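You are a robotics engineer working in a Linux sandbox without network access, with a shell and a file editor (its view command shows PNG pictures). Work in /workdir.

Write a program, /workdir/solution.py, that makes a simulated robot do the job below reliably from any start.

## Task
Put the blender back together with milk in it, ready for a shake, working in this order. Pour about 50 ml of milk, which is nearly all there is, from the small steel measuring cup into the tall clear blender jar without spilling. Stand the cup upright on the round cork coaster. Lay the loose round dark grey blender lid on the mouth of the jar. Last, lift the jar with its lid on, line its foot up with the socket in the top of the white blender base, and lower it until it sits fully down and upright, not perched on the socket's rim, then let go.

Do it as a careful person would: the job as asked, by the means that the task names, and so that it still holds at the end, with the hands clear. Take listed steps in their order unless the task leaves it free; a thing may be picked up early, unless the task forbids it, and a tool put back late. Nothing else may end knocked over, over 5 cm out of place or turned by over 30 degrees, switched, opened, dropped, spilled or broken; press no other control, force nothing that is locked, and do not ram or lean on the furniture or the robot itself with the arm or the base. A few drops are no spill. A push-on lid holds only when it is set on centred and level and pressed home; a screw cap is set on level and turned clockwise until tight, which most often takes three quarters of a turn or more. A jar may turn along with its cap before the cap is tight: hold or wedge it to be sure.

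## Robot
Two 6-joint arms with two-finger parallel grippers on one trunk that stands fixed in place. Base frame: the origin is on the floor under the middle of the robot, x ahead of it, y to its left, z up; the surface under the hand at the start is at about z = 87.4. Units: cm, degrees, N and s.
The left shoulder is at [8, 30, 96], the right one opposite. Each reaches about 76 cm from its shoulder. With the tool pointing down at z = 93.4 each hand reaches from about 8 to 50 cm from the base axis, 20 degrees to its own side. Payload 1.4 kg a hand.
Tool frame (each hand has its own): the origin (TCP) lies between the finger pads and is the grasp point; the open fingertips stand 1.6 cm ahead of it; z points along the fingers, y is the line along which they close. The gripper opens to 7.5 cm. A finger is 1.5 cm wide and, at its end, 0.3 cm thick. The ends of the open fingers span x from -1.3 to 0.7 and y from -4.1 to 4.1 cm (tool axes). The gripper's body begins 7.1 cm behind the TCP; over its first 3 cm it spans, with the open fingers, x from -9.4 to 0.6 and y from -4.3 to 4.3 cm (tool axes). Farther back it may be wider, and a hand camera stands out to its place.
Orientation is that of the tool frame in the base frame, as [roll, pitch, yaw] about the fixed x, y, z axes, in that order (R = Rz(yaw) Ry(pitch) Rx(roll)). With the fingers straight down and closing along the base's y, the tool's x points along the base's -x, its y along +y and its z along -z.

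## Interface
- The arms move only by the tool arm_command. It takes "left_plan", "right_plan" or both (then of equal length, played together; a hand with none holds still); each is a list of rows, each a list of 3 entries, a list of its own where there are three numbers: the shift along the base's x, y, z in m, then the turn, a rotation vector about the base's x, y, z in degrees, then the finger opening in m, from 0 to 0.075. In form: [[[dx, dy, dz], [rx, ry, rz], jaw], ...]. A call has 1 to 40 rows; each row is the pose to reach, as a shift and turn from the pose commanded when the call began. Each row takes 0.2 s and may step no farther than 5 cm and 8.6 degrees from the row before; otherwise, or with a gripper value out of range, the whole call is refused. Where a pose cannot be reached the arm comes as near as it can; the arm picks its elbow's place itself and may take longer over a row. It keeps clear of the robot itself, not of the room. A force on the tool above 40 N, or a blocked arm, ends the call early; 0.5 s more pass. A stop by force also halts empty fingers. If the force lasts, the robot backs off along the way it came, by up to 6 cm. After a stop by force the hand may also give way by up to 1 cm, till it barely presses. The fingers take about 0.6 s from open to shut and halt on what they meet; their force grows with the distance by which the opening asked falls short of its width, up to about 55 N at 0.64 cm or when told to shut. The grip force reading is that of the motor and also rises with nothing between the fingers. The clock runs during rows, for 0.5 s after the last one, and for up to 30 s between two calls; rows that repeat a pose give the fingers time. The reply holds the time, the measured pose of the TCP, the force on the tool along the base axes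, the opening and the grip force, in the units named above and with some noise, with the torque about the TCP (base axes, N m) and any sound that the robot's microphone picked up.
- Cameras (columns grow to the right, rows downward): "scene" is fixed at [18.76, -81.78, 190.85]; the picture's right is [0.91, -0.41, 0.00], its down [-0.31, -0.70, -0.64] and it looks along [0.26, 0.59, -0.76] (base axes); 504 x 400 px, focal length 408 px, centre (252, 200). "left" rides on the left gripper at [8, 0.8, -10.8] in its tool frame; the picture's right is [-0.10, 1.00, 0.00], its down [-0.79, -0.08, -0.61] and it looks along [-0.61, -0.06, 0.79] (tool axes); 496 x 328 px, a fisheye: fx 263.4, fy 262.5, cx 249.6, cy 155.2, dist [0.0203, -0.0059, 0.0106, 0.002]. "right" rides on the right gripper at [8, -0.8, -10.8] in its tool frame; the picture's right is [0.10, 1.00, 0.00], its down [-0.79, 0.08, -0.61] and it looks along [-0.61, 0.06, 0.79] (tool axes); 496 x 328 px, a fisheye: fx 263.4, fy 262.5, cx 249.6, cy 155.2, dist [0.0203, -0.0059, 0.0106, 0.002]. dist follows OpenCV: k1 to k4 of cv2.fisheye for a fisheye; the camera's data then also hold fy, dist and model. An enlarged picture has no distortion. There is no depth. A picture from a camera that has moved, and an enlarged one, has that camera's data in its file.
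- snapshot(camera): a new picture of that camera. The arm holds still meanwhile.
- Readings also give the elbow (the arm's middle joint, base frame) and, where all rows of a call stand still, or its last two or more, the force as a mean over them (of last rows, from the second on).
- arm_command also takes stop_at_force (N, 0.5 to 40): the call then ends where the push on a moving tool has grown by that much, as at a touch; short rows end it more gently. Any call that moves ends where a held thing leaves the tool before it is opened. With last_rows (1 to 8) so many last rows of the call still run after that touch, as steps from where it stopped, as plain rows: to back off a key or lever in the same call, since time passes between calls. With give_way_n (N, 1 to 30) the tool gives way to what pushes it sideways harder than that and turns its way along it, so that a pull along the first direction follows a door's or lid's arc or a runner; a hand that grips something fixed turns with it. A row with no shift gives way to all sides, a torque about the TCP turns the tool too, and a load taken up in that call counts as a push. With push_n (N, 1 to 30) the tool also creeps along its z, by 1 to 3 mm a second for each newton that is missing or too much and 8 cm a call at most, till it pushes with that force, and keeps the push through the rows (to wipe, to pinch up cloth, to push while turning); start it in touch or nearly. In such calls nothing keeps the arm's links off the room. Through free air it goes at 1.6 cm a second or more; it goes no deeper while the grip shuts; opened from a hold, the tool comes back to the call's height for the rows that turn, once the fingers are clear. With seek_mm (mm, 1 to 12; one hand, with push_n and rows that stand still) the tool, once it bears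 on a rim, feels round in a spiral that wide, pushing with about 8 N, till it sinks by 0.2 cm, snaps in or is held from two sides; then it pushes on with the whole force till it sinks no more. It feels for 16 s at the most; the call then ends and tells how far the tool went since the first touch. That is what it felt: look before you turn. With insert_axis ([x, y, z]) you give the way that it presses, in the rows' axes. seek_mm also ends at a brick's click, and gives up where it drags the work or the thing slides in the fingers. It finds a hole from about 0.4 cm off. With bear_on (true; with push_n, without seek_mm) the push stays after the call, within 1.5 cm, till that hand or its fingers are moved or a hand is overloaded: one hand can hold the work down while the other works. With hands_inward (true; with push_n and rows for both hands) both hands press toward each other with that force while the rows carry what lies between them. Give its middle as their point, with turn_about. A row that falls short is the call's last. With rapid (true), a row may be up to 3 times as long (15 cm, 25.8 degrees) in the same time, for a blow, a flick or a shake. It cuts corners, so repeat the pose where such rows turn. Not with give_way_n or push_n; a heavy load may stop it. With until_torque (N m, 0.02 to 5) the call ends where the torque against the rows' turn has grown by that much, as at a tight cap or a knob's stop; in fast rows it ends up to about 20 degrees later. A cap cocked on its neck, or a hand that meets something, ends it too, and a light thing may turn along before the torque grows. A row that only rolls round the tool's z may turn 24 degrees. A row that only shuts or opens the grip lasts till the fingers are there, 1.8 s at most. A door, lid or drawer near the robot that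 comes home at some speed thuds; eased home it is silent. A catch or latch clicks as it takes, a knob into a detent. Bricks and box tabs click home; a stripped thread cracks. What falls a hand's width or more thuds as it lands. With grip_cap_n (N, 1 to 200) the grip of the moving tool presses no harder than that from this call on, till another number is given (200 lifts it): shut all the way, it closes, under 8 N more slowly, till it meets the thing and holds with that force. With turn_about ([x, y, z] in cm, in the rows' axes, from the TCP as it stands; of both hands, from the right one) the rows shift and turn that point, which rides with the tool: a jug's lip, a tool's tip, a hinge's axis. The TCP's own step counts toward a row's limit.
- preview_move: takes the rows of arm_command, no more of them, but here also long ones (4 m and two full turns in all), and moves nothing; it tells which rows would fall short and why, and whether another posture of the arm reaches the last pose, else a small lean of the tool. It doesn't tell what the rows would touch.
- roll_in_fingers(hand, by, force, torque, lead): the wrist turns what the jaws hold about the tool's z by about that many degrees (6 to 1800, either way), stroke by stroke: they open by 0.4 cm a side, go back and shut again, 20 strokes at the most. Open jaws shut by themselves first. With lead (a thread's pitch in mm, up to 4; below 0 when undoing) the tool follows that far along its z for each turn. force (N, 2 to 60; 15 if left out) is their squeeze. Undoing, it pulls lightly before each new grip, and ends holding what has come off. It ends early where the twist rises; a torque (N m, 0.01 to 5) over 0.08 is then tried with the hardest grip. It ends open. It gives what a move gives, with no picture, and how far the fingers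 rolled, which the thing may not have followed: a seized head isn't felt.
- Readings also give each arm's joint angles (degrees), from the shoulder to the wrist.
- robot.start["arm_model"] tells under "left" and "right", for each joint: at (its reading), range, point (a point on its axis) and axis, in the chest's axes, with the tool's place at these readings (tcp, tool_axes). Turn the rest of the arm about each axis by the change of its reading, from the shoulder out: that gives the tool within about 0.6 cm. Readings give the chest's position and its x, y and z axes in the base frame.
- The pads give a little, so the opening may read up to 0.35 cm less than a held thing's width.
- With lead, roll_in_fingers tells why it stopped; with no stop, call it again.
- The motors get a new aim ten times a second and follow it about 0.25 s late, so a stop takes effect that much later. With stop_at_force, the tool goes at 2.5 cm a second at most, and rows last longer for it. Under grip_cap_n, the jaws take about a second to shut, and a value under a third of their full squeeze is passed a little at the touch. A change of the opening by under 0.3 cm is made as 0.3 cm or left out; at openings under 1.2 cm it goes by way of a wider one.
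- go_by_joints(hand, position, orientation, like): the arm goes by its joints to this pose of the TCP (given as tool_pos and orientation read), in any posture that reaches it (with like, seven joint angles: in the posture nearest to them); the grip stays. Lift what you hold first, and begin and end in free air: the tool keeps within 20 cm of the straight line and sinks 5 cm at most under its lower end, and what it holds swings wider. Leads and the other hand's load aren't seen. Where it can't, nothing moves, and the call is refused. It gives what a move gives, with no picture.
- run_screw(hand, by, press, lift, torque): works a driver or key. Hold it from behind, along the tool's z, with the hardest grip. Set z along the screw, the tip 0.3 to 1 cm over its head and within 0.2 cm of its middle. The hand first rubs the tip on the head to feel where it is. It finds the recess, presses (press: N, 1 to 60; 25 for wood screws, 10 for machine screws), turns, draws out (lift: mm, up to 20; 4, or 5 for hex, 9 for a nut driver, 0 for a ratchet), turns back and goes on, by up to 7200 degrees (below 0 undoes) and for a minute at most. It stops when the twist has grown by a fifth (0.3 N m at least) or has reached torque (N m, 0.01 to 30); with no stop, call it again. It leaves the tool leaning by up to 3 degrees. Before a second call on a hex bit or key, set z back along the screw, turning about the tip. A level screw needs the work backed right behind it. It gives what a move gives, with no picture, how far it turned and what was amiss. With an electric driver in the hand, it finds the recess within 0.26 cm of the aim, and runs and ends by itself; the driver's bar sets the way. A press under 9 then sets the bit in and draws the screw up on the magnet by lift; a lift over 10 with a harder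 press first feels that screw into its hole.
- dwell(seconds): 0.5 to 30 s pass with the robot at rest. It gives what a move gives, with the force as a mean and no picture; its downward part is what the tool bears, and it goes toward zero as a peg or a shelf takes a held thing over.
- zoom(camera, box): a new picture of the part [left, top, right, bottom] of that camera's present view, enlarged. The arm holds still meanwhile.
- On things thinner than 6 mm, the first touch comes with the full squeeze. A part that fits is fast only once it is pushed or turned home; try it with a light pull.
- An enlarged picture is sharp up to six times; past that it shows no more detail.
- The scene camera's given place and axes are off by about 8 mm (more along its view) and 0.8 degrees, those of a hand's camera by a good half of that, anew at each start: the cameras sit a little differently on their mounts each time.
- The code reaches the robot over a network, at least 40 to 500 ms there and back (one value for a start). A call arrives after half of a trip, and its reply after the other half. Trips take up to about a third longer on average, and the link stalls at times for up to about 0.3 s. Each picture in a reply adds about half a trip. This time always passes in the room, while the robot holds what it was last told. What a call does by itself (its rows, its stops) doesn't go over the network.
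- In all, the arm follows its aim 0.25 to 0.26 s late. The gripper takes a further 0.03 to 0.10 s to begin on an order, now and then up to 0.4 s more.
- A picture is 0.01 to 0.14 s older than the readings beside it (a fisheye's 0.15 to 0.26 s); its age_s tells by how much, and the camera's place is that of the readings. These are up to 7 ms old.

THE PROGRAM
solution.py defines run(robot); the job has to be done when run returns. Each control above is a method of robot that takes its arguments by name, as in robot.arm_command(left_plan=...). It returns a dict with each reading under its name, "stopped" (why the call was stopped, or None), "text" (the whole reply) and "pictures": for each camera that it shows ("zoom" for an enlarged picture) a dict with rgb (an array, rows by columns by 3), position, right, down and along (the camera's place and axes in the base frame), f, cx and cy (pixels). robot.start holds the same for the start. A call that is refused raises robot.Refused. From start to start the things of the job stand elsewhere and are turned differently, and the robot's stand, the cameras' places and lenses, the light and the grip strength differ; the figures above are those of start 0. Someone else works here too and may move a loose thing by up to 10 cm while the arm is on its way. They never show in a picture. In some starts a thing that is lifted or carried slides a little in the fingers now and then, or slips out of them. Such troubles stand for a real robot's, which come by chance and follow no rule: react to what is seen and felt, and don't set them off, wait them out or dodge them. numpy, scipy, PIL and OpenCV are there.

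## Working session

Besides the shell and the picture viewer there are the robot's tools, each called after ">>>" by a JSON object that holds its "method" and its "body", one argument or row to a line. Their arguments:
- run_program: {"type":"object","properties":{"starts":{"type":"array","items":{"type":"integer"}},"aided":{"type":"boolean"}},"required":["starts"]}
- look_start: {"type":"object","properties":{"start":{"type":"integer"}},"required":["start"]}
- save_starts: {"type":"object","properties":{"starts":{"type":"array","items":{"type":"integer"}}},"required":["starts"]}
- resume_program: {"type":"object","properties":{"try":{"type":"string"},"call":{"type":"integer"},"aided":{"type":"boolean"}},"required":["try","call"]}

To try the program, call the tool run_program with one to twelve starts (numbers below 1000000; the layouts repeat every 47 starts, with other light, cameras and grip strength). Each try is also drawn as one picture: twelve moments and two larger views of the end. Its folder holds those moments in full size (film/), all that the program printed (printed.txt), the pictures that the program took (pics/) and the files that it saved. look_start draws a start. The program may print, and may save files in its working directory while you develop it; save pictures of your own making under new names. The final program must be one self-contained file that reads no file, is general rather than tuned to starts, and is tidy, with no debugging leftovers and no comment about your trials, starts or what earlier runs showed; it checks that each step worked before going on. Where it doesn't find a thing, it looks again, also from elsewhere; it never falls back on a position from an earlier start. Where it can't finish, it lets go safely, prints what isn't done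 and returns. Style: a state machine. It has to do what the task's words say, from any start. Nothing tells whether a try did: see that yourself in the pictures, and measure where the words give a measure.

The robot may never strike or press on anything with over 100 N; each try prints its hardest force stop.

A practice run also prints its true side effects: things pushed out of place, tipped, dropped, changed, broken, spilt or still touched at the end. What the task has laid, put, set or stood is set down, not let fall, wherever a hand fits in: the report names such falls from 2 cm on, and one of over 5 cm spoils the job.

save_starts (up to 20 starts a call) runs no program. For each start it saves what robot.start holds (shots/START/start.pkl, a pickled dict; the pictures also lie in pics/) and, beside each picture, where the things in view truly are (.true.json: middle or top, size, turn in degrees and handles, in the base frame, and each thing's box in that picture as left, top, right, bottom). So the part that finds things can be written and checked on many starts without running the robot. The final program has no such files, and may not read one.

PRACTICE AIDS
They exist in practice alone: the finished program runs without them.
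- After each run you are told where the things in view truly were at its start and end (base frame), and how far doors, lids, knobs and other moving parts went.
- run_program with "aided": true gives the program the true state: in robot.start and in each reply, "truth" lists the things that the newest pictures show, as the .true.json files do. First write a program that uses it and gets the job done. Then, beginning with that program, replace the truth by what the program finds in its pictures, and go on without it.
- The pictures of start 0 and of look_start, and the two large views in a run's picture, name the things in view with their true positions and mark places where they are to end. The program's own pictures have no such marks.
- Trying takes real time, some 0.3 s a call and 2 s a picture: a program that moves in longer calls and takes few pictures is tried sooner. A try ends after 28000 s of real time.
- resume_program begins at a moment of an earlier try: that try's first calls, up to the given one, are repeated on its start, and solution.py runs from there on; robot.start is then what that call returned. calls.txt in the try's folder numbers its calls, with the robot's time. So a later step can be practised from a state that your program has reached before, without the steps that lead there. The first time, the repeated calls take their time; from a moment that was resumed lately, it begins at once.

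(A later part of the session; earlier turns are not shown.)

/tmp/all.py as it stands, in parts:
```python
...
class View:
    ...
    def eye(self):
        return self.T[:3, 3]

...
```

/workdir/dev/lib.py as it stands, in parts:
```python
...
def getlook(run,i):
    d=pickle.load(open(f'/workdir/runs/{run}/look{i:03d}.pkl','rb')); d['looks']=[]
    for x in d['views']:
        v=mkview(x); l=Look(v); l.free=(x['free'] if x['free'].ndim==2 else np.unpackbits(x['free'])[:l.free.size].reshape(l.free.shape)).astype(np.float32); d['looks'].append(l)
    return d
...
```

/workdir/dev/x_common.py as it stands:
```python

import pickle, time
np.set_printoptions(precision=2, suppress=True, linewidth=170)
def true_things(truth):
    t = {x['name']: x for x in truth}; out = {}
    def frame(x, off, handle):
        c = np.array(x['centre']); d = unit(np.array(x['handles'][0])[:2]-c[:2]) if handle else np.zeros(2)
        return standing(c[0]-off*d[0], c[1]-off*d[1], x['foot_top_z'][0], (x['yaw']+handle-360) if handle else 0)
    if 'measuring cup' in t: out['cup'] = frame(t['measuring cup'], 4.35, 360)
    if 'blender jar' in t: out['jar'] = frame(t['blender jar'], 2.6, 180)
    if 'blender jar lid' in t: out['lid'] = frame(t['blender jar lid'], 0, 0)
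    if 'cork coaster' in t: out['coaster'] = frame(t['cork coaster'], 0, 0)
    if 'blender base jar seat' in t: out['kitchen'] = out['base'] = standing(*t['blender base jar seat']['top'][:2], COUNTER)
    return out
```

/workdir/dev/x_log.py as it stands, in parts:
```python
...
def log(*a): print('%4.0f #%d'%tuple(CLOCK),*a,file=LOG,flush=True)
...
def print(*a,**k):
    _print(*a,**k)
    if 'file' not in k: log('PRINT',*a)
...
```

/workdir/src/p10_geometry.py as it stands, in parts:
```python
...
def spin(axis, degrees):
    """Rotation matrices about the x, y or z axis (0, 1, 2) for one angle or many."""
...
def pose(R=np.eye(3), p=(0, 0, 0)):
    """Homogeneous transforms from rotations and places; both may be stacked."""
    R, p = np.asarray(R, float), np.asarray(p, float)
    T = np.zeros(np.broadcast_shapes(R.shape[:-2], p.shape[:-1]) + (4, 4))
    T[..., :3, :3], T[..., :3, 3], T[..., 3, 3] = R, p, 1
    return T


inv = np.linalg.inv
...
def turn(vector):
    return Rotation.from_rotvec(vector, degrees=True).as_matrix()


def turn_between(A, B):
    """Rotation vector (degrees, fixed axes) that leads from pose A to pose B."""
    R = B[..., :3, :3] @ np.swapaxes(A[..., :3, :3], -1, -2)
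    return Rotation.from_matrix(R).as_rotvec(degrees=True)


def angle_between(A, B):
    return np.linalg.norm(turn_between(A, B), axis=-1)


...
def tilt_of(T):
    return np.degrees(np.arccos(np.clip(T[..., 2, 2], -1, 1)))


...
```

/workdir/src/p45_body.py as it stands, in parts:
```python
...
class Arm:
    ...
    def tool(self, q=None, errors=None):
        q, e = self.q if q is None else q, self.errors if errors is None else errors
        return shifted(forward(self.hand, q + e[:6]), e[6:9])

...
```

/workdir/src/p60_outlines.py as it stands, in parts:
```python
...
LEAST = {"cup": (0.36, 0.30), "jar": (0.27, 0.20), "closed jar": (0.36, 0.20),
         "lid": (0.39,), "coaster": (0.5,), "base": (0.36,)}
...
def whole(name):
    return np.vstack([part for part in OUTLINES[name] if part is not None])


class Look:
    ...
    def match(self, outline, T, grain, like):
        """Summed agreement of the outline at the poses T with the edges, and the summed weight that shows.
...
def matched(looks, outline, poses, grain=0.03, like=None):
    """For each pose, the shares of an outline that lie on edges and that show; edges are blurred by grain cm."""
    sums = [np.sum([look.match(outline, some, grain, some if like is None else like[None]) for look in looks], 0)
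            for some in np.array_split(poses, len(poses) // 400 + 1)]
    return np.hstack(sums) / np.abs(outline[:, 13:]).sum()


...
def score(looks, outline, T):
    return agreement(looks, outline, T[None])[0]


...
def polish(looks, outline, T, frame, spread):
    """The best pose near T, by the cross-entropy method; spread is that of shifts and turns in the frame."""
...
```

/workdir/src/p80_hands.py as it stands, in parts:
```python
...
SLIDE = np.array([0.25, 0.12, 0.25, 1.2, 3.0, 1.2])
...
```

```bash
cd /workdir; cat src/p10_geometry.py src/p45_body.py; cat dev/lib.py dev/sl.py
```

```text
"""Pours the milk into the blender jar, stands the cup on the coaster, lays the lid on the jar and seats the jar.

The things are found by fitting their outlines to the pictures. Lengths are in cm and angles in degrees;
poses are 4 x 4 matrices in the base frame. The state machine is the class Job at the end.
"""

from collections import namedtuple
from itertools import product

import cv2
import numpy as np
from scipy.ndimage import maximum_filter
from scipy.optimize import least_squares
from scipy.spatial.distance import cdist
from scipy.spatial.transform import Rotation, Slerp

# ---------------------------------------------------------------- geometry

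UP = np.array([0.0, 0.0, 1.0])


class Trouble(Exception):
    """A step did not work; the state machine decides what follows."""


def spin(axis, degrees):
    """Rotation matrices about the x, y or z axis (0, 1, 2) for one angle or many."""
    a = np.radians(np.asarray(degrees, float))
    i, j = (axis + 1) % 3, (axis + 2) % 3
    R = np.zeros(a.shape + (3, 3))
    R[..., axis, axis] = 1
    R[..., i, i] = R[..., j, j] = np.cos(a)
    R[..., j, i] = np.sin(a)
    R[..., i, j] = -np.sin(a)
    return R


def pose(R=np.eye(3), p=(0, 0, 0)):
    """Homogeneous transforms from rotations and places; both may be stacked."""
    R, p = np.asarray(R, float), np.asarray(p, float)
    T = np.zeros(np.broadcast_shapes(R.shape[:-2], p.shape[:-1]) + (4, 4))
    T[..., :3, :3], T[..., :3, 3], T[..., 3, 3] = R, p, 1
    return T


inv = np.linalg.inv


def unit(v):
    return v / (np.linalg.norm(v, axis=-1, keepdims=True) + 1e-12)


def turn(vector):
    return Rotation.from_rotvec(vector, degrees=True).as_matrix()


def turn_between(A, B):
    """Rotation vector (degrees, fixed axes) that leads from pose A to pose B."""
    R = B[..., :3, :3] @ np.swapaxes(A[..., :3, :3], -1, -2)
    return Rotation.from_matrix(R).as_rotvec(degrees=True)


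def angle_between(A, B):
    return np.linalg.norm(turn_between(A, B), axis=-1)


def nudge(T, x):
    """T shifted by x[:3] and turned about its own origin by x[3:6], in fixed axes."""
    return pose(turn(x[3:6]) @ T[:3, :3], T[:3, 3] + x[:3])


def shifted(T, d):
    return pose(T[..., :3, :3], T[..., :3, 3] + d)


def placed(T, points):
    """Points (n, 3) of the frame T (or of many frames) in the outer frame."""
    return np.asarray(points, float) @ np.swapaxes(T[..., :3, :3], -1, -2) + T[..., None, :3, 3]


def standing(x, y, z, heading=0.0):
    return pose(spin(2, heading), np.stack(np.broadcast_arrays(x, y, z), -1))


def heading_of(T):
    return np.degrees(np.arctan2(T[..., 1, 0], T[..., 0, 0]))


def bearing(d):
    return np.degrees(np.arctan2(d[..., 1], d[..., 0]))


def tilt_of(T):
    return np.degrees(np.arccos(np.clip(T[..., 2, 2], -1, 1)))


def upright(T):
    """T turned about its origin by the least angle that makes its z vertical."""
    return pose(turn(unit(np.cross(T[:3, 2], UP)) * tilt_of(T)) @ T[:3, :3], T[:3, 3])


def wrapped(degrees):
    return (degrees + 180) % 360 - 180


def apart(A, B):
    """Level distance between the origins of two poses."""
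    return np.linalg.norm(A[..., :2, 3] - B[..., :2, 3], axis=-1)


def between(A, B, step=1.0, angle=3.0):
    """Poses from A to B, both included, on a straight line with an even turn."""
    d, w = B[:3, 3] - A[:3, 3], turn_between(A, B)
    n = int(max(np.linalg.norm(d) / step, np.linalg.norm(w) / angle)) + 2
    t = np.linspace(0, 1, n)[:, None]
    return pose(turn(t * w) @ A[:3, :3], A[:3, 3] + t * d)


def through(poses, step=1.0, angle=3.0):
    legs = [between(A, B, step, angle)[1:] for A, B in zip(poses, poses[1:])]
    return np.concatenate([np.asarray(poses[0])[None]] + legs)


def pointing(heading, lean, roll=0.0):
    """Tool orientation: fingers leaning from straight down toward a heading."""
    return spin(2, heading) @ spin(1, 180 - np.asarray(lean)) @ spin(2, roll)


# ---------------------------------------------------------------- moving an arm


def paced(poses, step, angle):
    """Splits a path into the rows of several calls, each starting and ending gently."""
    lengths = np.maximum(np.linalg.norm(np.diff(poses[:, :3, 3], axis=0), axis=1) / step,
                         angle_between(poses[:-1], poses[1:]) / angle)
    s = np.r_[0, np.cumsum(lengths + 1e-6)]
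    turning, calls = Slerp(s, Rotation.from_matrix(poses[:, :3, :3])), int(s[-1] / 24) + 1
    t = np.linspace(0, 1, int(1.5 * s[-1] / calls) + 2)[1:]
    for k in range(calls):
        at = np.minimum((k + t * t * (3 - 2 * t)) / calls, 1) * s[-1]
        yield pose(turning(at).as_matrix(), np.stack([np.interp(at, s, c) for c in poses[:, :3, 3].T], -1))


class Stopped(Trouble):
    """The robot ended a move early."""


class Arm:
    """An arm with its readings. Poses are true ones, joint angles are those that it reads.

    Its errors are the offsets of six joints, the shift of its stand and the slip of its camera mount.
    """

    ERROR_SPREAD = np.array([0.8, 0.6, 0.8, 2.5, 2.5, 3.0, 1.2, 0.3, 0.3, 0.4, 0.4, 0.5, 0.35, 0.35, 0.35])
    FRICTION_LAG = np.array([0.14, 0.25, 0.32, 0.28, 0.23, 0.28])
    LAG_PER_SAG = np.array([0, 0.17, 0.11, 0.04, 0.04, 0.04])
    STIFFNESS = np.array([80.0, 80, 80, 10, 10, 10])
    MOST_TRAIL = 4.5

    def __init__(self, robot, hand):
        self.robot, self.hand = robot, hand
        self.errors, self.lag, self.jaw = np.zeros(15), np.zeros(6), WIDE
        self.load, self.aim_known = np.zeros(4), False
        self.read(robot.start)
        self.aim = self.meant = self.q
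        self.mount = inv(forward(hand, self.q)) @ View(robot.start["pictures"][hand]).T

    def read(self, reply):
        R = Rotation.from_euler("xyz", reply[self.hand + "_orientation"], degrees=True).as_matrix()
        self.q = inverse(self.hand, pose(R, reply[self.hand + "_tool_pos"]))
        self.width = reply[self.hand + "_gripper_width"]

    def tool(self, q=None, errors=None):
        q, e = self.q if q is None else q, self.errors if errors is None else errors
        return shifted(forward(self.hand, q + e[:6]), e[6:9])

    def camera(self, q=None, errors=None):
        return self.tool(q, errors) @ nudge(self.mount, (self.errors if errors is None else errors)[9:])

    def joints(self, T):
        return inverse(self.hand, shifted(T, -self.errors[6:9])) - self.errors[:6]

    def room(self, q):
        return np.minimum(joint_room(q), joint_room(q + self.errors[:6]) + 2)

    def balls(self, q=None, jaw=None):
        q, jaw = self.q if q is None else q, self.width if jaw is None else jaw
        return arm_balls(self.hand, q + self.errors[:6], jaw) + np.r_[self.errors[6:9], 0]

    def gap(self, q, jaw, things, others=None):
        """Least gap of the arm from the room, the trunk, itself and the balls in others."""
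        balls = self.balls(q, jaw)
        outer = balls[..., :-len(FORE_BALLS) - len(UPPER_BALLS), :]
        gaps = [room_gap(balls, things), (box_distance(outer[..., :3], TRUNK) - outer[..., 3]).min(-1),
                ball_gap(outer[..., :-len(WRIST_BALLS), :], balls[..., -len(UPPER_BALLS):, :])]
        if others is not None:
            gaps.append(ball_gap(balls, others) - 2.0)
        return np.minimum.reduce(gaps)

    def route(self, goal, things, others, rng):
        """Tool poses that take the empty hand to another posture, or None."""
        def gap_of(q):
            return np.where(joint_room(q) > room, self.gap(q, self.jaw, things, others), -99)

        room = min(joint_room(np.array([self.q, goal])).min() - 0.5, 2.0)
        states = find_route(self.q, goal, np.array([1.5, 1.5, 2, 3, 4, 6]), np.array([20, 25, 25, 25, 25, 35]),
                            gap_of, rng)
        return None if states is None else self.tool(states)

    def sag(self, q):
        """Degrees by which each joint gives under the load (its centre times its weight, and its weight)."""
        moment = forward(self.hand, q + np.eye(7, 6, -1))[:, 2] @ self.load / 100
        return np.degrees(np.degrees(moment[1:] - moment[0]) / self.STIFFNESS)

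    def _take(self, reply, aim):
        self.read(reply)
        self.aim = aim
        if reply["stopped"]:
            self.aim, self.meant, self.aim_known = self.q + self.sag(self.q), self.q, False
            raise Stopped(reply["stopped"])

    def by_joints(self, aim):
        T, self.aim_known = forward(self.hand, aim), True
        angles = Rotation.from_matrix(T[:3, :3]).as_euler("xyz", degrees=True)
        try:
            reply = self.robot.go_by_joints(hand=self.hand, position=T[:3, 3].tolist(), orientation=angles.tolist(),
                                            like=np.insert(aim, 2, 0).tolist())
        except self.robot.Refused:
            return self.by_rows([aim])
        self._take(reply, aim)

    def by_rows(self, aims, **options):
        begin = forward(self.hand, self.aim)
        rows = through([begin] + list(forward(self.hand, aims)), 4.9, 8.5)[1:]
        plan = [[((T[:3, 3] - begin[:3, 3]) / 100).tolist(), turn_between(begin, T).tolist(), self.jaw / 100]
                for T in rows]
        self._take(self.robot.arm_command(**{self.hand + "_plan": plan}, **options), aims[-1])

    def _play(self, aims, expected):
        """Rows count a tool that is far behind its aim as blocked, so heavy loads go by the joints."""
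        if not self.aim_known:
            self.by_joints(np.clip(self.aim, JOINT_LOW + 1, JOINT_HIGH - 1))
        aims = np.clip(aims, JOINT_LOW + 1, JOINT_HIGH - 1)
        places = forward(self.hand, np.vstack([self.aim, aims]))[:, :3, 3]
        trails = places[[0, -1]] - forward(self.hand, np.array([self.q, expected]))[:, :3, 3]
        if np.linalg.norm(trails, axis=1).max() < self.MOST_TRAIL:
            return self.by_rows(aims)
        way = np.cumsum(np.linalg.norm(np.diff(places, axis=0), axis=1))
        for share in np.linspace(0, 1, int(way[-1] / 5) + 2)[1:-1]:
            self.by_joints(aims[np.abs(way - share * way[-1]).argmin()])
        self.by_joints(aims[-1])

    def follow(self, poses, step=3.5, angle=7.0, touching=False):
        """Moves along the poses; each joint's aim leads by what friction and the load take away.

        In touch with something, it goes on from where it was meant to be, so that pressure does not build up.
        """
        for part in paced(through([self.tool(self.meant if touching else self.q)] + list(poses)), step, angle):
            wanted, begin = self.joints(part), self.meant if touching else self.q
            rest, aims = self.aim - begin - self.lag - self.sag(begin), []
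            for before, q in zip(np.vstack([begin, wanted]), wanted):
                sag = self.sag(q)
                most = self.FRICTION_LAG + self.LAG_PER_SAG * np.abs(sag)
                self.lag = np.clip(self.lag + 4 * (q - before), -most, most)
                aims.append(q + self.lag + sag + rest)
            self.meant = wanted[-1]
            self._play(aims, self.meant)

    def bear(self, weight, centre=(0, 0, 0)):
        """Takes up or gives up a load without moving."""
        bare = self.aim - self.sag(self.q)
        self.load = weight * np.r_[centre, 1.0]
        self._play(np.linspace(self.aim, bare + self.sag(self.q), 7)[1:], self.q)

    def relax(self):
        """Aims at where the arm is, so that it does not spring when the fingers open."""
        self.load, self.lag, self.meant = np.zeros(4), np.zeros(6), self.q
        self.aim = self.aim if self.aim_known else self.q
        self._play(np.linspace(self.aim, self.q, 4)[1:], self.q)

    def miss(self, T):
        """How far the tool is from T, with a degree counted as 0.15 cm."""
        now = self.tool()
        return max(np.linalg.norm(now[:3, 3] - T[:3, 3]), 0.15 * angle_between(now, T))

    def settle(self, T, within=0.15):
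        for _ in range(5):
            if self.miss(T) < within:
                return
            self.follow([T], 1.0, 2.5)
        if self.miss(T) > 1.5:
            raise Trouble(f"the {self.hand} hand does not get where it should")

    def set_jaw(self, jaw, force=FULL_GRIP):
        self.jaw = jaw
        self.by_rows([self.aim] * 3, grip_cap_n=force)


import glob, sys, pickle, json, os, time
exec(''.join(open(f).read() for f in sorted(glob.glob('/workdir/src/p*.py'))), globals())
np.set_printoptions(precision=2, suppress=True, linewidth=170)
def load(s): return pickle.load(open(f'/workdir/shots/{s}/start.pkl','rb'))
def truth(s): return {x['name']:x for x in json.load(open(f'/workdir/shots/{s}/pics/000_scene.true.json'))['things']}
def tile(ims,n,path='/workdir/dev/a.png'):
    ims=list(ims); h=max(i.shape[0] for i in ims); w=max(i.shape[1] for i in ims)
    ims=[np.dstack([i]*3) if i.ndim==2 else i for i in ims]
    ims=[cv2.copyMakeBorder(i,0,h-i.shape[0],0,w-i.shape[1],0) for i in ims]
    while len(ims)%n: ims.append(ims[0]*0)
    cv2.imwrite(path,np.vstack([np.hstack(ims[i:i+n]) for i in range(0,len(ims),n)])[...,::-1])
def mkview(d):
    v=View.__new__(View); v.__dict__.update(d); return v
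def data(s,run='029'):
    d=pickle.load(open(f'/workdir/runs/{run}_start{s}/data.pkl','rb')); return d['th'],[mkview(x) for x in d['strips']],{k:mkview(x) for k,x in d['views'].items()}
SS=[0,2,5,8,11,12,17,19,23,27,31,38]
def small(im,f): return cv2.resize(im,None,fx=f,fy=f,interpolation=cv2.INTER_AREA)
def draw(view,outline,T,f=2,col=(255,0,0),im=None):
    im=cv2.resize(view.rgb,None,fx=f,fy=f,interpolation=cv2.INTER_CUBIC) if im is None else im
    X=placed(T,outline[:,:3]); way=outline[:,3:6]@T[:3,:3].T; te=(view.eye-T[:3,3])@T[:3,:3]-outline[:,:3]
    sh=((te*outline[:,6:9]).sum(-1)>=0)&((te*outline[:,9:12]).sum(-1)>=0); X=silhouette(X,way,outline[:,12:13],view.eye)
    for u,v in (view.project(X)[sh]+0.5)*f-0.5: cv2.circle(im,(int(u*16),int(v*16)),12,col,-1,cv2.LINE_AA,4)
    return im
exec(open('/workdir/dev/x_common.py').read())
class FakeRobot:
    def __init__(s,start): s.start=start
def layout(s):
    st=load(s); arms=[Arm(FakeRobot(st),h) for h in ('right','left')]
    return true_things(json.load(open(f'/workdir/shots/{s}/pics/000_scene.true.json'))['things']),arms,np.array(st['pictures']['scene']['position'])
def fmt(T): return '(%.0f,%.0f,%.0f)'%(T[0,3],T[1,3],heading_of(T))
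def gname(name,g):
    if name=='jar': return 'b%.0f/l%.0f/z%.0f'%(wrapped(bearing(g.T[:3,2])-180),np.degrees(np.arccos(-g.T[2,2])),g.T[2,3])
    return ('rim' if g.cost>=2 else 'hdl')+'%.0f'%np.degrees(np.arccos(-g.T[2,2]))
def getlook(run,i):
    d=pickle.load(open(f'/workdir/runs/{run}/look{i:03d}.pkl','rb')); d['looks']=[]
    for x in d['views']:
        v=mkview(x); l=Look(v); l.free=(x['free'] if x['free'].ndim==2 else np.unpackbits(x['free'])[:l.free.size].reshape(l.free.shape)).astype(np.float32); d['looks'].append(l)
    return d
def overlay(l,o,T,f=1.3,im=None,col=(255,0,0)):
    if im is None:
        im=l.view.rgb.copy(); im[l.free==0,2]=np.minimum(im[l.free==0,2].astype(int)+50,255); im=cv2.resize(im,None,fx=f,fy=f,interpolation=cv2.INTER_CUBIC)
    return draw(l.view,o,T,f,col,im)
def getjob(path):
    d=pickle.load(open('/workdir/runs/'+path,'rb')); J=Job.__new__(Job); J.robot=None
    def made(cls,x): o=cls.__new__(cls); o.__dict__.update(x); return o
    J.arms=[made(Arm,dict(a,robot=None)) for a in d.pop('_arms')]; J.scene,*J.strips=[made(View,v) for v in d.pop('_views')]
    h=d.pop('_held'); J.held=h and Held(h[0],J.arms[h[1]],Grip(*h[2]) if isinstance(h[2],tuple) else GRIPS[h[0]][min(h[2],len(GRIPS[h[0]])-1)],h[3]); J.way_out=None; J.failed_grips=[]; J.__dict__.update(d); return J
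from lib import *
ims=[]
for a in sys.argv[3:]:
    i,_,k=a.partition(':'); d=getlook(sys.argv[1],int(i))
    for j,l in enumerate(d['looks']):
        if k=='' or int(k)==j: ims.append(overlay(l,whole(d['name']),d['T'])); cv2.putText(ims[-1],i,(5,20),0,.7,(0,255,0),2)
tile(ims,int(sys.argv[2]))
```

```bash
cd /workdir; grep -n "L6[4-9]\|L7[0-9]\|L8[0-9]\|PRINT\|== " runs/056_start485/log.txt | tail -50 | cut -c1-260; cd dev; export OMP_NUM_THREADS=1; python sl.py 056_start485 4 67 68 69 72
```

```text
83: 418 #302 == take_lid real 916 cpu 134 pics 173
89: 440 #320 == lay_lid real 981 cpu 139 pics 181
100: 493 #357 == take_jar real 1151 cpu 159 pics 201
102: 493 #359 refine base True (76.03,-15.46,91.40 h0.0 t0.0) d [0. 0. 0.] [0.65] TRUE [76.5, -16.5, 104.9] y-80.0 tNone z0 L64
105: 513 #376 held closed jar (42.81,-8.40,92.96 h-74.8 t2.0) d [-0.52 -0.26 -0.  ] [-0.3  0.6  0.6] [0.63 0.21] w 1.5 F 58.5 TRUE [44.4, -11.2, 103.9] y105.0 t2 z92.5 L65
106: 520 #379 == seat_jar real 1209 cpu 167 pics 209
107: 520 #382 held closed jar (43.82,-7.85,93.54 h-76.0 t0.0) d [ 0.11 -0.02 -0.04] [-0.  -0.1 -0.6] [0.61 0.19] w 1.5 F 58.6 TRUE [45.0, -11.0, 104.5] y104.0 t0 z93.4 L66
108: 528 #386 held closed jar (46.54,-8.75,96.26 h-76.5 t0.4) d [-0.07  0.03  0.03] [-0.1 -0.1  0.5] [0.59 0.23] w 1.5 F 57.8 TRUE [47.6, -11.8, 107.2] y103.0 t1 z96.1 L67
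109: 536 #392 held closed jar (56.16,-11.96,105.02 h-80.1 t0.7) d [0. 0. 0.] [0. 0. 0.] [-0.02  0.02] w 1.61 F 58.1 TRUE [58.5, -15.6, 114.1] y82.0 t20 z100.2 L68
110: 544 #398 held closed jar (72.92,-16.04,111.10 h-119.7 t1.0) d [0. 0. 0.] [0. 0. 0.] [-0.05 -0.  ] w 1.61 F 58.2 TRUE [70.9, -19.4, 120.0] y47.0 t35 z104.7 L69
111: 544 #401 held closed jar (72.92,-16.04,111.10 h-119.7 t1.0) d [0. 0. 0.] [0. 0. 0.] [-0.05  0.01] w 1.61 F 58.2 TRUE [70.9, -19.3, 120.0] y47.0 t35 z104.7 L70
112: 560 #405 helper True [ 0.27 -0.24 -0.37] eye [ 40.   6. 113.] base (76.03,-15.46,91.40 h0.0 t0.0) [0.38 0.2 ] L71
113: 560 #408 held closed jar (72.92,-16.04,111.10 h-119.7 t1.0) d [0. 0. 0.] [0. 0. 0.] [-0.05  0.04] w 1.61 F 57.9 TRUE [70.9, -19.3, 120.1] y46.0 t35 z104.8 L72
114: 570 #416 held closed jar (77.25,-15.17,111.12 h-119.6 t9.5) d [0. 0. 0.] [0. 0. 0.] [-0.04 -0.03] w 1.57 F 58.4 TRUE [74.2, -19.2, 119.5] y40.0 t31 z104.9 L73
115: 580 #424 held closed jar (76.88,-15.15,110.38 h-119.5 t7.6) d [0. 0. 0.] [0. 0. 0.] [-0.03  0.03] w 1.57 F 58.0 TRUE [74.5, -19.3, 119.3] y39.0 t31 z104.8 L74
116: 601 #442 held closed jar (77.17,-14.86,109.18 h-119.6 t8.2) d [0. 0. 0.] [0. 0. 0.] [-0.02  0.04] w 1.57 F 58.3 TRUE [75.1, -19.0, 118.7] y41.0 t26 z105.2 L75
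117: 608 #447 held closed jar (74.93,-13.49,108.80 h-128.0 t18.7) d [-1.62  1.15 -0.59] [10.2 20.7 -7.1] [0.11 0.21] w 1.57 F 58.1 TRUE [74.9, -18.6, 118.8] y43.0 t24 z105.4 L76
118: 608 #447 PRINT seat_jar: the closed jar has slid in the fingers
119: 608 #447 == recover real 1431 cpu 213 pics 242
120: 616 #451 == free_hand real 1444 cpu 213 pics 243
121: 616 #454 held closed jar (73.32,-12.71,107.73 h-128.0 t25.1) d [-0.92  1.15 -0.95] [2.3 3.3 0.3] [0.31 0.09] w 1.57 F 58.2 TRUE [75.0, -18.7, 118.8] y43.0 t25 z104.9 L77
122: 628 #458 held closed jar (73.41,-12.77,107.68 h-127.9 t24.8) d [ 0.09 -0.06 -0.05] [-0.2 -0.2  0.1] [0.29 0.11] w 1.57 F 57.8 TRUE [75.0, -18.7, 118.8] y43.0 t25 z104.9 L78
123: 638 #462 held closed jar (66.80,-15.22,106.64 h-125.0 t7.2) d [ 8.12 -3.35  1.34] [ -8.3 -24.7  -6.4] [0.53 0.11] w 1.61 F 57.9 TRUE [63.4, -18.5, 118.1] y45.0 t7 z105.8 L79
124: 638 #462 PRINT free_hand: the closed jar has slid in the fingers
125: 638 #462 == recover real 1491 cpu 229 pics 252
126: 647 #466 == free_hand real 1500 cpu 229 pics 253
127: 647 #469 held closed jar (62.85,-17.71,100.15 h-124.7 t10.3) d [-0.47  0.03 -0.09] [-0.4  1.3  1.3] [0.49 0.09] w 1.57 F 58.2 TRUE [62.6, -19.5, 112.1] y45.0 t11 z99.3 L80
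128: 658 #476 held closed jar (54.79,-19.25,91.81 h-85.9 t6.8) d [-0.03 -0.92  0.49] [ -2.    1.5 -10.3] [0.72 0.2 ] w 1.57 F 57.9 TRUE [56.6, -22.2, 103.0] y93.0 t7 z90.9 L81
129: 658 #476 PRINT free_hand: the closed jar has slid in the fingers
130: 658 #476 == recover real 1525 cpu 240 pics 259
131: 666 #480 == free_hand real 1532 cpu 240 pics 260
132: 666 #483 held closed jar (54.01,-19.42,92.31 h-86.2 t9.4) d [ 0.03 -0.15 -0.01] [-0.2 -0.2 -0.5] [0.69 0.2 ] w 1.57 F 57.5 TRUE [56.3, -22.2, 103.3] y93.0 t10 z90.9 L82
133: 675 #489 held closed jar (48.51,-22.46,94.56 h-115.9 t6.4) d [-3.48  0.26 -0.81] [-0.1  8.5  3.9] [0.59 0.19] w 1.57 F 57.6 TRUE [49.1, -25.3, 105.6] y64.0 t6 z93.4 L83
134: 675 #489 PRINT free_hand: the closed jar has slid in the fingers
135: 675 #489 == recover real 1554 cpu 250 pics 266
136: 681 #491 == free_hand real 1560 cpu 250 pics 267
137: 681 #494 held closed jar (48.39,-22.44,94.52 h-115.9 t6.6) d [-0.13  0.02 -0.05] [0.1 0.3 0. ] [0.59 0.18] w 1.57 F 58.1 TRUE [49.0, -25.3, 105.5] y64.0 t7 z93.2 L84
138: 688 #498 held closed jar (47.64,-22.22,94.58 h-104.6 t10.0) d [0.11 0.16 0.08] [ 0.2 -0.3  0.5] [0.62 0.21] w 1.57 F 58.2 TRUE [49.3, -25.2, 105.6] y75.0 t10 z93.0 L85
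139: 688 #500 held closed jar (47.66,-22.19,94.59 h-104.3 t9.9) d [0.01 0.03 0.02] [ 0.  -0.1  0.3] [0.62 0.2 ] w 1.57 F 58.2 TRUE [49.3, -25.3, 105.7] y75.0 t10 z93.0 L86
143: 710 #514 refine closed jar True (48.01,-22.80,91.40 h-106.3 t0.0) d [ 0.33 -0.17  0.  ] [0.7  0.08] TRUE [48.1, -26.1, 102.4] y84.0 t0 z91.4 L87
144: 712 #515 == take_jar real 1617 cpu 265 pics 277
145: 712 #516 refine closed jar True (48.02,-22.80,91.40 h-106.2 t0.0) d [ 0.   -0.01  0.  ] [0.7] TRUE [48.1, -26.1, 102.4] y84.0 t0 z91.4 L88
146: 712 #517 refine base True (76.04,-15.48,91.40 h0.0 t0.0) d [ 0.01 -0.01  0.  ] [0.62] TRUE [76.5, -16.5, 104.9] y-80.0 tNone z0 L89
150: 733 #535 == seat_jar real 1658 cpu 271 pics 284
155: 757 #555 PRINT seat_jar: the closed jar has slid in the fingers
156: 757 #555 == recover real 1705 cpu 290 pics 296
157: 763 #557 == take_jar real 1710 cpu 290 pics 297
160: 765 #559 == seat_jar real 1712 cpu 291 pics 298
168: 810 #593 == inspect real 1785 cpu 314 pics 319
172: 824 #600 PRINT The blender is ready.
```

View /workdir/dev/a.png

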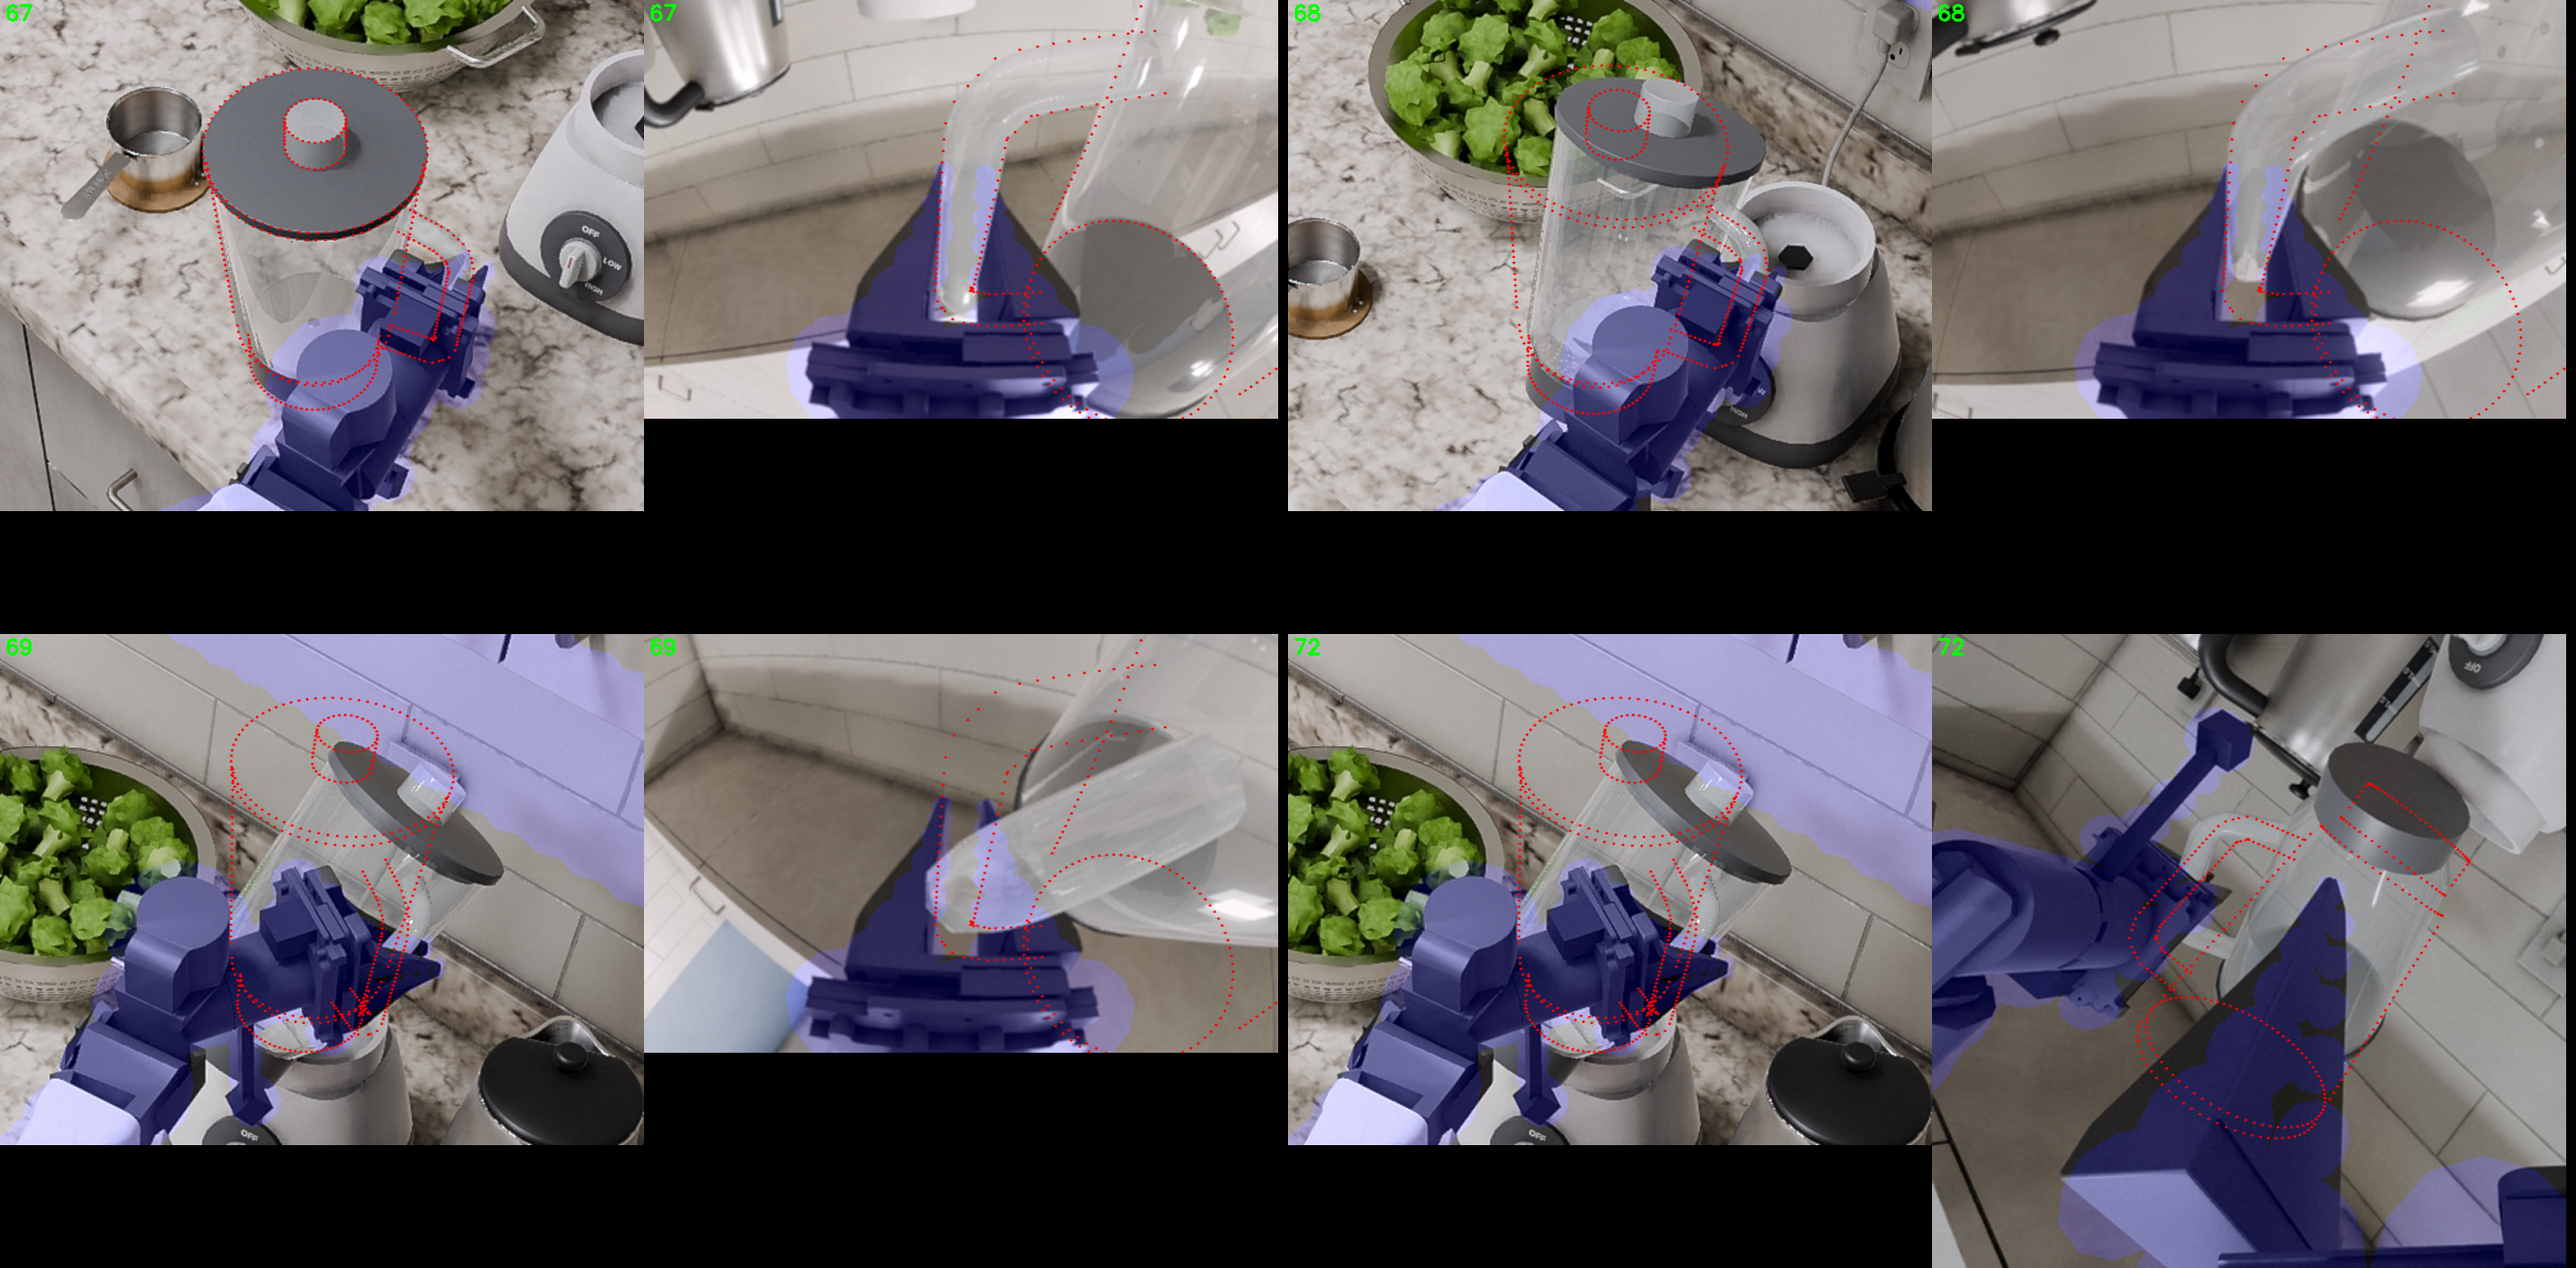

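```bash
cd /workdir; cat > dev/h2.py <<'E'
import re,glob,collections
import numpy as np
rows=[]
for f in sorted(glob.glob('/workdir/runs/05[1-9]_start*/log.txt')):
    for l in open(f):
        m=re.match(r'\s*\d+ #\d+ held (.*?) \(.*?\) d \[(.*?)\] \[(.*?)\] \[(.*?)\].* L(\d+)',l)
        if m:
            d=np.array(m[2].split(),float); s=np.array(m[4].split(),float); t=np.array(m[3].split(),float)
            rows.append((f.split('/')[-2],m[1],int(m[5]),s,(d==0).all() and (t==0).all()))
print(len(rows))
for r in rows:
    if r[4]: print(r[:4])
E
python dev/h2.py | head -70
```

```text
1394
('056_start485', 'closed jar', 68, array([-0.02,  0.02]))
('056_start485', 'closed jar', 69, array([-0.05, -0.  ]))
('056_start485', 'closed jar', 70, array([-0.05,  0.01]))
('056_start485', 'closed jar', 72, array([-0.05,  0.04]))
('056_start485', 'closed jar', 73, array([-0.04, -0.03]))
('056_start485', 'closed jar', 74, array([-0.03,  0.03]))
('056_start485', 'closed jar', 75, array([-0.02,  0.04]))
```

```bash
cd /workdir/dev; cat > h3.py <<'E'
from lib import *
def swung(looks, outline, T, tool):
    x,z,a=np.meshgrid(np.arange(-3,3.1,0.75),np.arange(-3,3.1,0.75),np.arange(-60,61,2.5))
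    poses=(tool@pose(spin(1,a),np.stack([x,0*x,z],-1))@inv(tool)@T).reshape(-1,4,4)
    return poses[np.argsort(-matched(looks,outline[::2],poses,0.4)[0])[:1]]
for i in [67,68,69,70,72,73,74,75,76,77,78]:
    d=getlook('056_start485',i); looks=d['looks']; o=whole(d['name']); tool=d['tool'][0] if np.linalg.norm(d['tool'][0][:3,3]-d['T'][:3,3])<np.linalg.norm(d['tool'][1][:3,3]-d['T'][:3,3]) else d['tool'][1]
    t=time.time(); G=swung(looks,o,d['T'],tool); t1=time.time()-t
    out=[]
    for g in G:
        for w in (2,4):
            F=polish(looks,o,g,tool,w*SLIDE); out.append('%.2f t%.0f'%(score(looks,o,F),tilt_of(F)))
    print(i,'%.2f'%score(looks,o,d['T']),'t%.0f'%tilt_of(G[0]),out,d['truth']['blender jar']['tilt'],'%.1f %.1f'%(t1,time.time()-t))
E
export OMP_NUM_THREADS=1; python h3.py
```

```text
67 0.63 t0 ['0.63 t0', '0.63 t0'] 1 1.0 3.8
68 0.00 t18 ['0.32 t19', '0.33 t19'] 20 0.9 3.8
69 -0.04 t41 ['0.21 t37', '0.39 t35'] 35 0.9 3.5
70 -0.04 t41 ['0.21 t39', '0.40 t35'] 35 0.9 3.6
72 -0.01 t3 ['0.14 t4', '0.12 t6'] 35 0.8 3.2
73 -0.05 t30 ['0.13 t30', '0.33 t31'] 31 0.8 3.2
74 -0.00 t39 ['0.09 t38', '0.14 t35'] 31 0.8 3.0
75 0.01 t6 ['0.12 t5', '0.15 t5'] 26 0.8 3.4
76 0.26 t21 ['0.38 t24', '0.37 t24'] 24 0.8 3.3
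77 0.39 t25 ['0.39 t25', '0.39 t25'] 25 0.9 3.7
78 0.38 t25 ['0.37 t25', '0.36 t25'] 25 0.9 3.6
```

```bash
cd /workdir/dev; cat > h3.py <<'E'
from lib import *
for i in [68,69,70,72,73,74,75,76]:
    d=getlook('056_start485',i); looks=d['looks']; o=whole(d['name']); tool=d['tool'][0] if np.linalg.norm(d['tool'][0][:3,3]-d['T'][:3,3])<np.linalg.norm(d['tool'][1][:3,3]-d['T'][:3,3]) else d['tool'][1]
    t=time.time(); out=[]
    for a in (-45,-30,-15,15,30,45):
        F=polish(looks,o,tool@pose(spin(1,a))@inv(tool)@d['T'],tool,np.array([1.2,.6,1.2,5,8,5])); out.append('%.2f t%.0f'%(score(looks,o,F),tilt_of(F)))
        if score(looks,o,F)>0.3: S=inv(tool)@F@inv(d['T'])@tool; out.append(str(np.r_[S[:3,3],turn_between(np.eye(4),S)].round()))
    print(i,'%.2f'%score(looks,o,d['T']),*out,'|',d['truth']['blender jar']['tilt'],'%.1f'%(time.time()-t))
E
export OMP_NUM_THREADS=1; python h3.py
```

```text
68 0.00 0.12 t38 0.09 t32 0.14 t4 0.47 t19 [ 1. -1. -1. 19. 17. -6.] 0.31 t20 [ 3. -1.  1.  7. 19. -3.] 0.13 t52 | 20 8.4
69 -0.04 0.10 t37 0.07 t25 0.09 t22 0.14 t19 0.33 t35 [ 3. -1. -0. 10. 35. -7.] 0.23 t37 | 35 8.1
70 -0.04 0.07 t38 0.09 t26 0.09 t21 0.10 t15 0.28 t37 0.38 t35 [ 3. -1. -0. 11. 35. -8.] | 35 9.0
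72 -0.01 0.10 t50 0.10 t32 0.14 t13 0.23 t28 0.30 t37 [  2.  -1.   0.  11.  36. -10.] 0.30 t39 | 35 7.5
73 -0.05 0.10 t47 0.13 t34 0.11 t12 0.15 t14 0.15 t18 0.08 t32 | 31 7.9
74 -0.00 0.13 t35 0.13 t35 0.16 t10 0.17 t13 0.15 t20 0.13 t33 | 31 7.8
75 0.01 0.09 t59 0.14 t20 0.13 t19 0.26 t19 0.34 t26 [ 3. -1.  0. 13. 29. -3.] 0.33 t27 [ 3. -1.  1. 11. 30. -2.] | 26 7.9
76 0.26 0.10 t31 0.30 t17 [ 1. -0. -0.  3. -1. -2.] 0.37 t23 [ 1. -0. -1.  1.  5. -0.] 0.37 t24 [ 1. -0. -1.  0.  6.  1.] 0.37 t25 [ 1.  0. -1.  3.  6. -1.] 0.17 t34 | 24 8.0
```

```bash
cd /workdir/dev; cat > h3.py <<'E'
from lib import *
for i in [68,69,70,72,73,74,75,76]:
    d=getlook('056_start485',i); looks=d['looks']; o=whole(d['name']); tool=d['tool'][0] if np.linalg.norm(d['tool'][0][:3,3]-d['T'][:3,3])<np.linalg.norm(d['tool'][1][:3,3]-d['T'][:3,3]) else d['tool'][1]
    t=time.time(); out=[]
    rng=np.random.default_rng(0)
    x=rng.normal(size=(12000,6))*[1.5,0.5,1.0,10,25,5]
    poses=tool@pose(turn(x[:,3:]),x[:,:3])@inv(tool)@d['T']
    top=poses[np.argsort(-matched(looks,o[::3],poses,0.4)[0])[:5]]; out.append('%.1f'%(time.time()-t))
    for g in top:
        F=polish(looks,o,g,tool,np.array([1,.5,1,5,5,5])); out.append('%.2f t%.0f'%(score(looks,o,F),tilt_of(F)))
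    print(i,'%.2f'%score(looks,o,d['T']),*out,'|',d['truth']['blender jar']['tilt'],'%.1f'%(time.time()-t))
E
export OMP_NUM_THREADS=1; python h3.py
```

```text
68 0.00 1.9 0.48 t19 0.48 t19 0.46 t20 0.47 t19 0.36 t16 | 20 9.2
69 -0.04 2.0 0.33 t29 0.41 t35 0.37 t35 0.37 t35 0.34 t32 | 35 10.3
70 -0.04 1.9 0.36 t30 0.38 t35 0.38 t35 0.32 t30 0.25 t24 | 35 9.9
72 -0.01 1.6 0.36 t35 0.44 t35 0.13 t13 0.39 t35 0.16 t14 | 35 7.6
73 -0.05 1.6 0.16 t15 0.14 t21 0.11 t7 0.18 t9 0.19 t9 | 31 8.0
74 -0.00 1.8 0.14 t10 0.45 t31 0.29 t27 0.18 t11 0.15 t12 | 31 8.5
75 0.01 1.7 0.33 t25 0.47 t27 0.30 t21 0.47 t27 0.48 t27 | 26 8.4
76 0.26 1.6 0.37 t24 0.49 t24 0.49 t24 0.49 t24 0.49 t24 | 24 8.3
```

```bash
cd /workdir/dev; cat > h4.py <<'E'
from lib import *
import re
rows=[]
for f in sorted(glob.glob('/workdir/runs/05[1-9]_start*/log.txt')):
    for l in open(f):
        m=re.match(r'\s*\d+ #\d+ held (.*?) \(.*?\) d \[(.*?)\] \[(.*?)\] \[(.*?)\].* L(\d+)',l)
        if m:
            s=np.array(m[4].split(),float)
            if s.sum()<0.62 and '485' not in f: rows.append((f.split('/')[-2],m[1],int(m[5]),s))
print(len(rows)); n=0
for run,name,i,s in rows:
    if not os.path.exists(f'/workdir/runs/{run}/look{i:03d}.pkl'): continue
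    d=getlook(run,i); looks=d['looks']; o=whole(name); sc=score(looks,o,d['T'])
    if sc>LEAST[name][0]: continue
    tool=min(d['tool'],key=lambda t:np.linalg.norm(t[:3,3]-d['T'][:3,3]-[0,0,8*('jar' in name)]))
    rng=np.random.default_rng(0); out=[]
    x=rng.normal(size=(12000,6))*[1.5,0.5,1.0,10,25,5]
    poses=tool@pose(turn(x[:,3:]),x[:,:3])@inv(tool)@d['T']
    for g in poses[np.argsort(-matched(looks,o[::3],poses,0.4)[0])[:5]]:
        F=polish(looks,o,g,tool,np.array([1,.5,1,5,5,5])); out.append('%.2f/%.0f'%(score(looks,o,F),angle_between(F,d['T'])))
    print(run,name,i,s,'%.2f'%sc,*out,flush=True); n+=1
    if n>25: break
E
export OMP_NUM_THREADS=1; timeout 500 python h4.py
```

```text
335
051_start33 cup 30 [0.   0.28] 0.28 0.40/13 0.25/25 0.36/13 0.20/15 0.31/17
051_start33 cup 31 [0.  0.3] 0.30 0.38/11 0.23/27 0.40/14 0.26/48 0.22/27
051_start33 closed jar 70 [0.27 0.1 ] 0.28 0.43/11 0.44/11 0.45/12 0.43/8 0.43/11
051_start36 closed jar 71 [0.29 0.1 ] 0.35 0.35/0 0.33/0 0.35/0 0.34/0 0.34/0
051_start36 closed jar 72 [0.29 0.1 ] 0.35 0.35/0 0.35/0 0.35/0 0.35/0 0.35/0
051_start39 jar 52 [0.22 0.13] 0.26 0.34/12 0.31/5 0.26/6 0.27/7 0.33/13
051_start40 cup 26 [0.   0.32] 0.32 0.33/55 0.27/39 0.38/13 0.33/6 0.33/7
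051_start43 closed jar 57 [0.29 0.07] 0.35 0.36/1 0.36/1 0.35/1 0.35/1 0.35/1
051_start45 cup 19 [0.06 0.28] 0.34 0.32/16 0.29/16 0.26/20 0.30/16 0.28/16
054_start470 closed jar 67 [0.37 0.1 ] 0.34 0.38/2 0.34/2 0.37/2 0.37/2 0.34/0
054_start471 jar 36 [0.22 0.18] 0.25 0.26/0 0.26/9 0.24/0 0.25/0 0.23/1
054_start475 cup 28 [0.03 0.26] 0.29 0.23/64 0.29/67 0.18/53 0.32/16 0.28/5
054_start480 cup 35 [0.04 0.31] 0.35 0.28/62 0.22/19 0.26/45 0.24/52 0.33/72
054_start480 jar 47 [0.21 0.2 ] 0.26 0.21/12 0.23/9 0.25/4 0.24/7 0.24/8
055_start482 cup 29 [0.02 0.34] 0.36 0.28/9 0.31/10 0.29/23 0.35/5 0.39/14
055_start482 lid 55 [0.16 0.2 ] 0.36 0.30/8 0.28/8 0.27/9 0.35/13 0.39/8
055_start482 lid 56 [0.16 0.2 ] 0.36 0.25/9 0.21/8 0.35/12 0.32/8 0.36/8
056_start484 jar 33 [0.28 0.12] 0.26 0.21/3 0.20/3 0.24/1 0.24/1 0.21/4
056_start484 jar 34 [0.33 0.05] 0.26 0.17/5 0.25/0 0.26/1 0.23/4 0.21/6
056_start484 jar 35 [0.3  0.08] 0.26 0.25/0 0.23/2 0.25/0 0.25/1 0.25/0
056_start489 cup 21 [0.04 0.32] 0.36 0.22/23 0.31/3 0.26/23 0.26/15 0.26/23
056_start489 cup 22 [0.03 0.32] 0.35 0.31/3 0.34/3 0.32/2 0.29/21 0.30/3
056_start489 cup 23 [0.02 0.33] 0.34 0.31/2 0.31/15 0.32/3 0.31/11 0.32/4
056_start489 cup 24 [0.03 0.3 ] 0.33 0.27/28 0.23/47 0.22/40 0.25/35 0.26/35
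056_start492 lid 49 [0.24 0.13] 0.36 0.26/13 0.33/8 0.34/8 0.34/13 0.28/2
056_start492 lid 50 [0.24 0.13] 0.37 0.31/7 0.31/11 0.35/3 0.37/21 0.33/6
```

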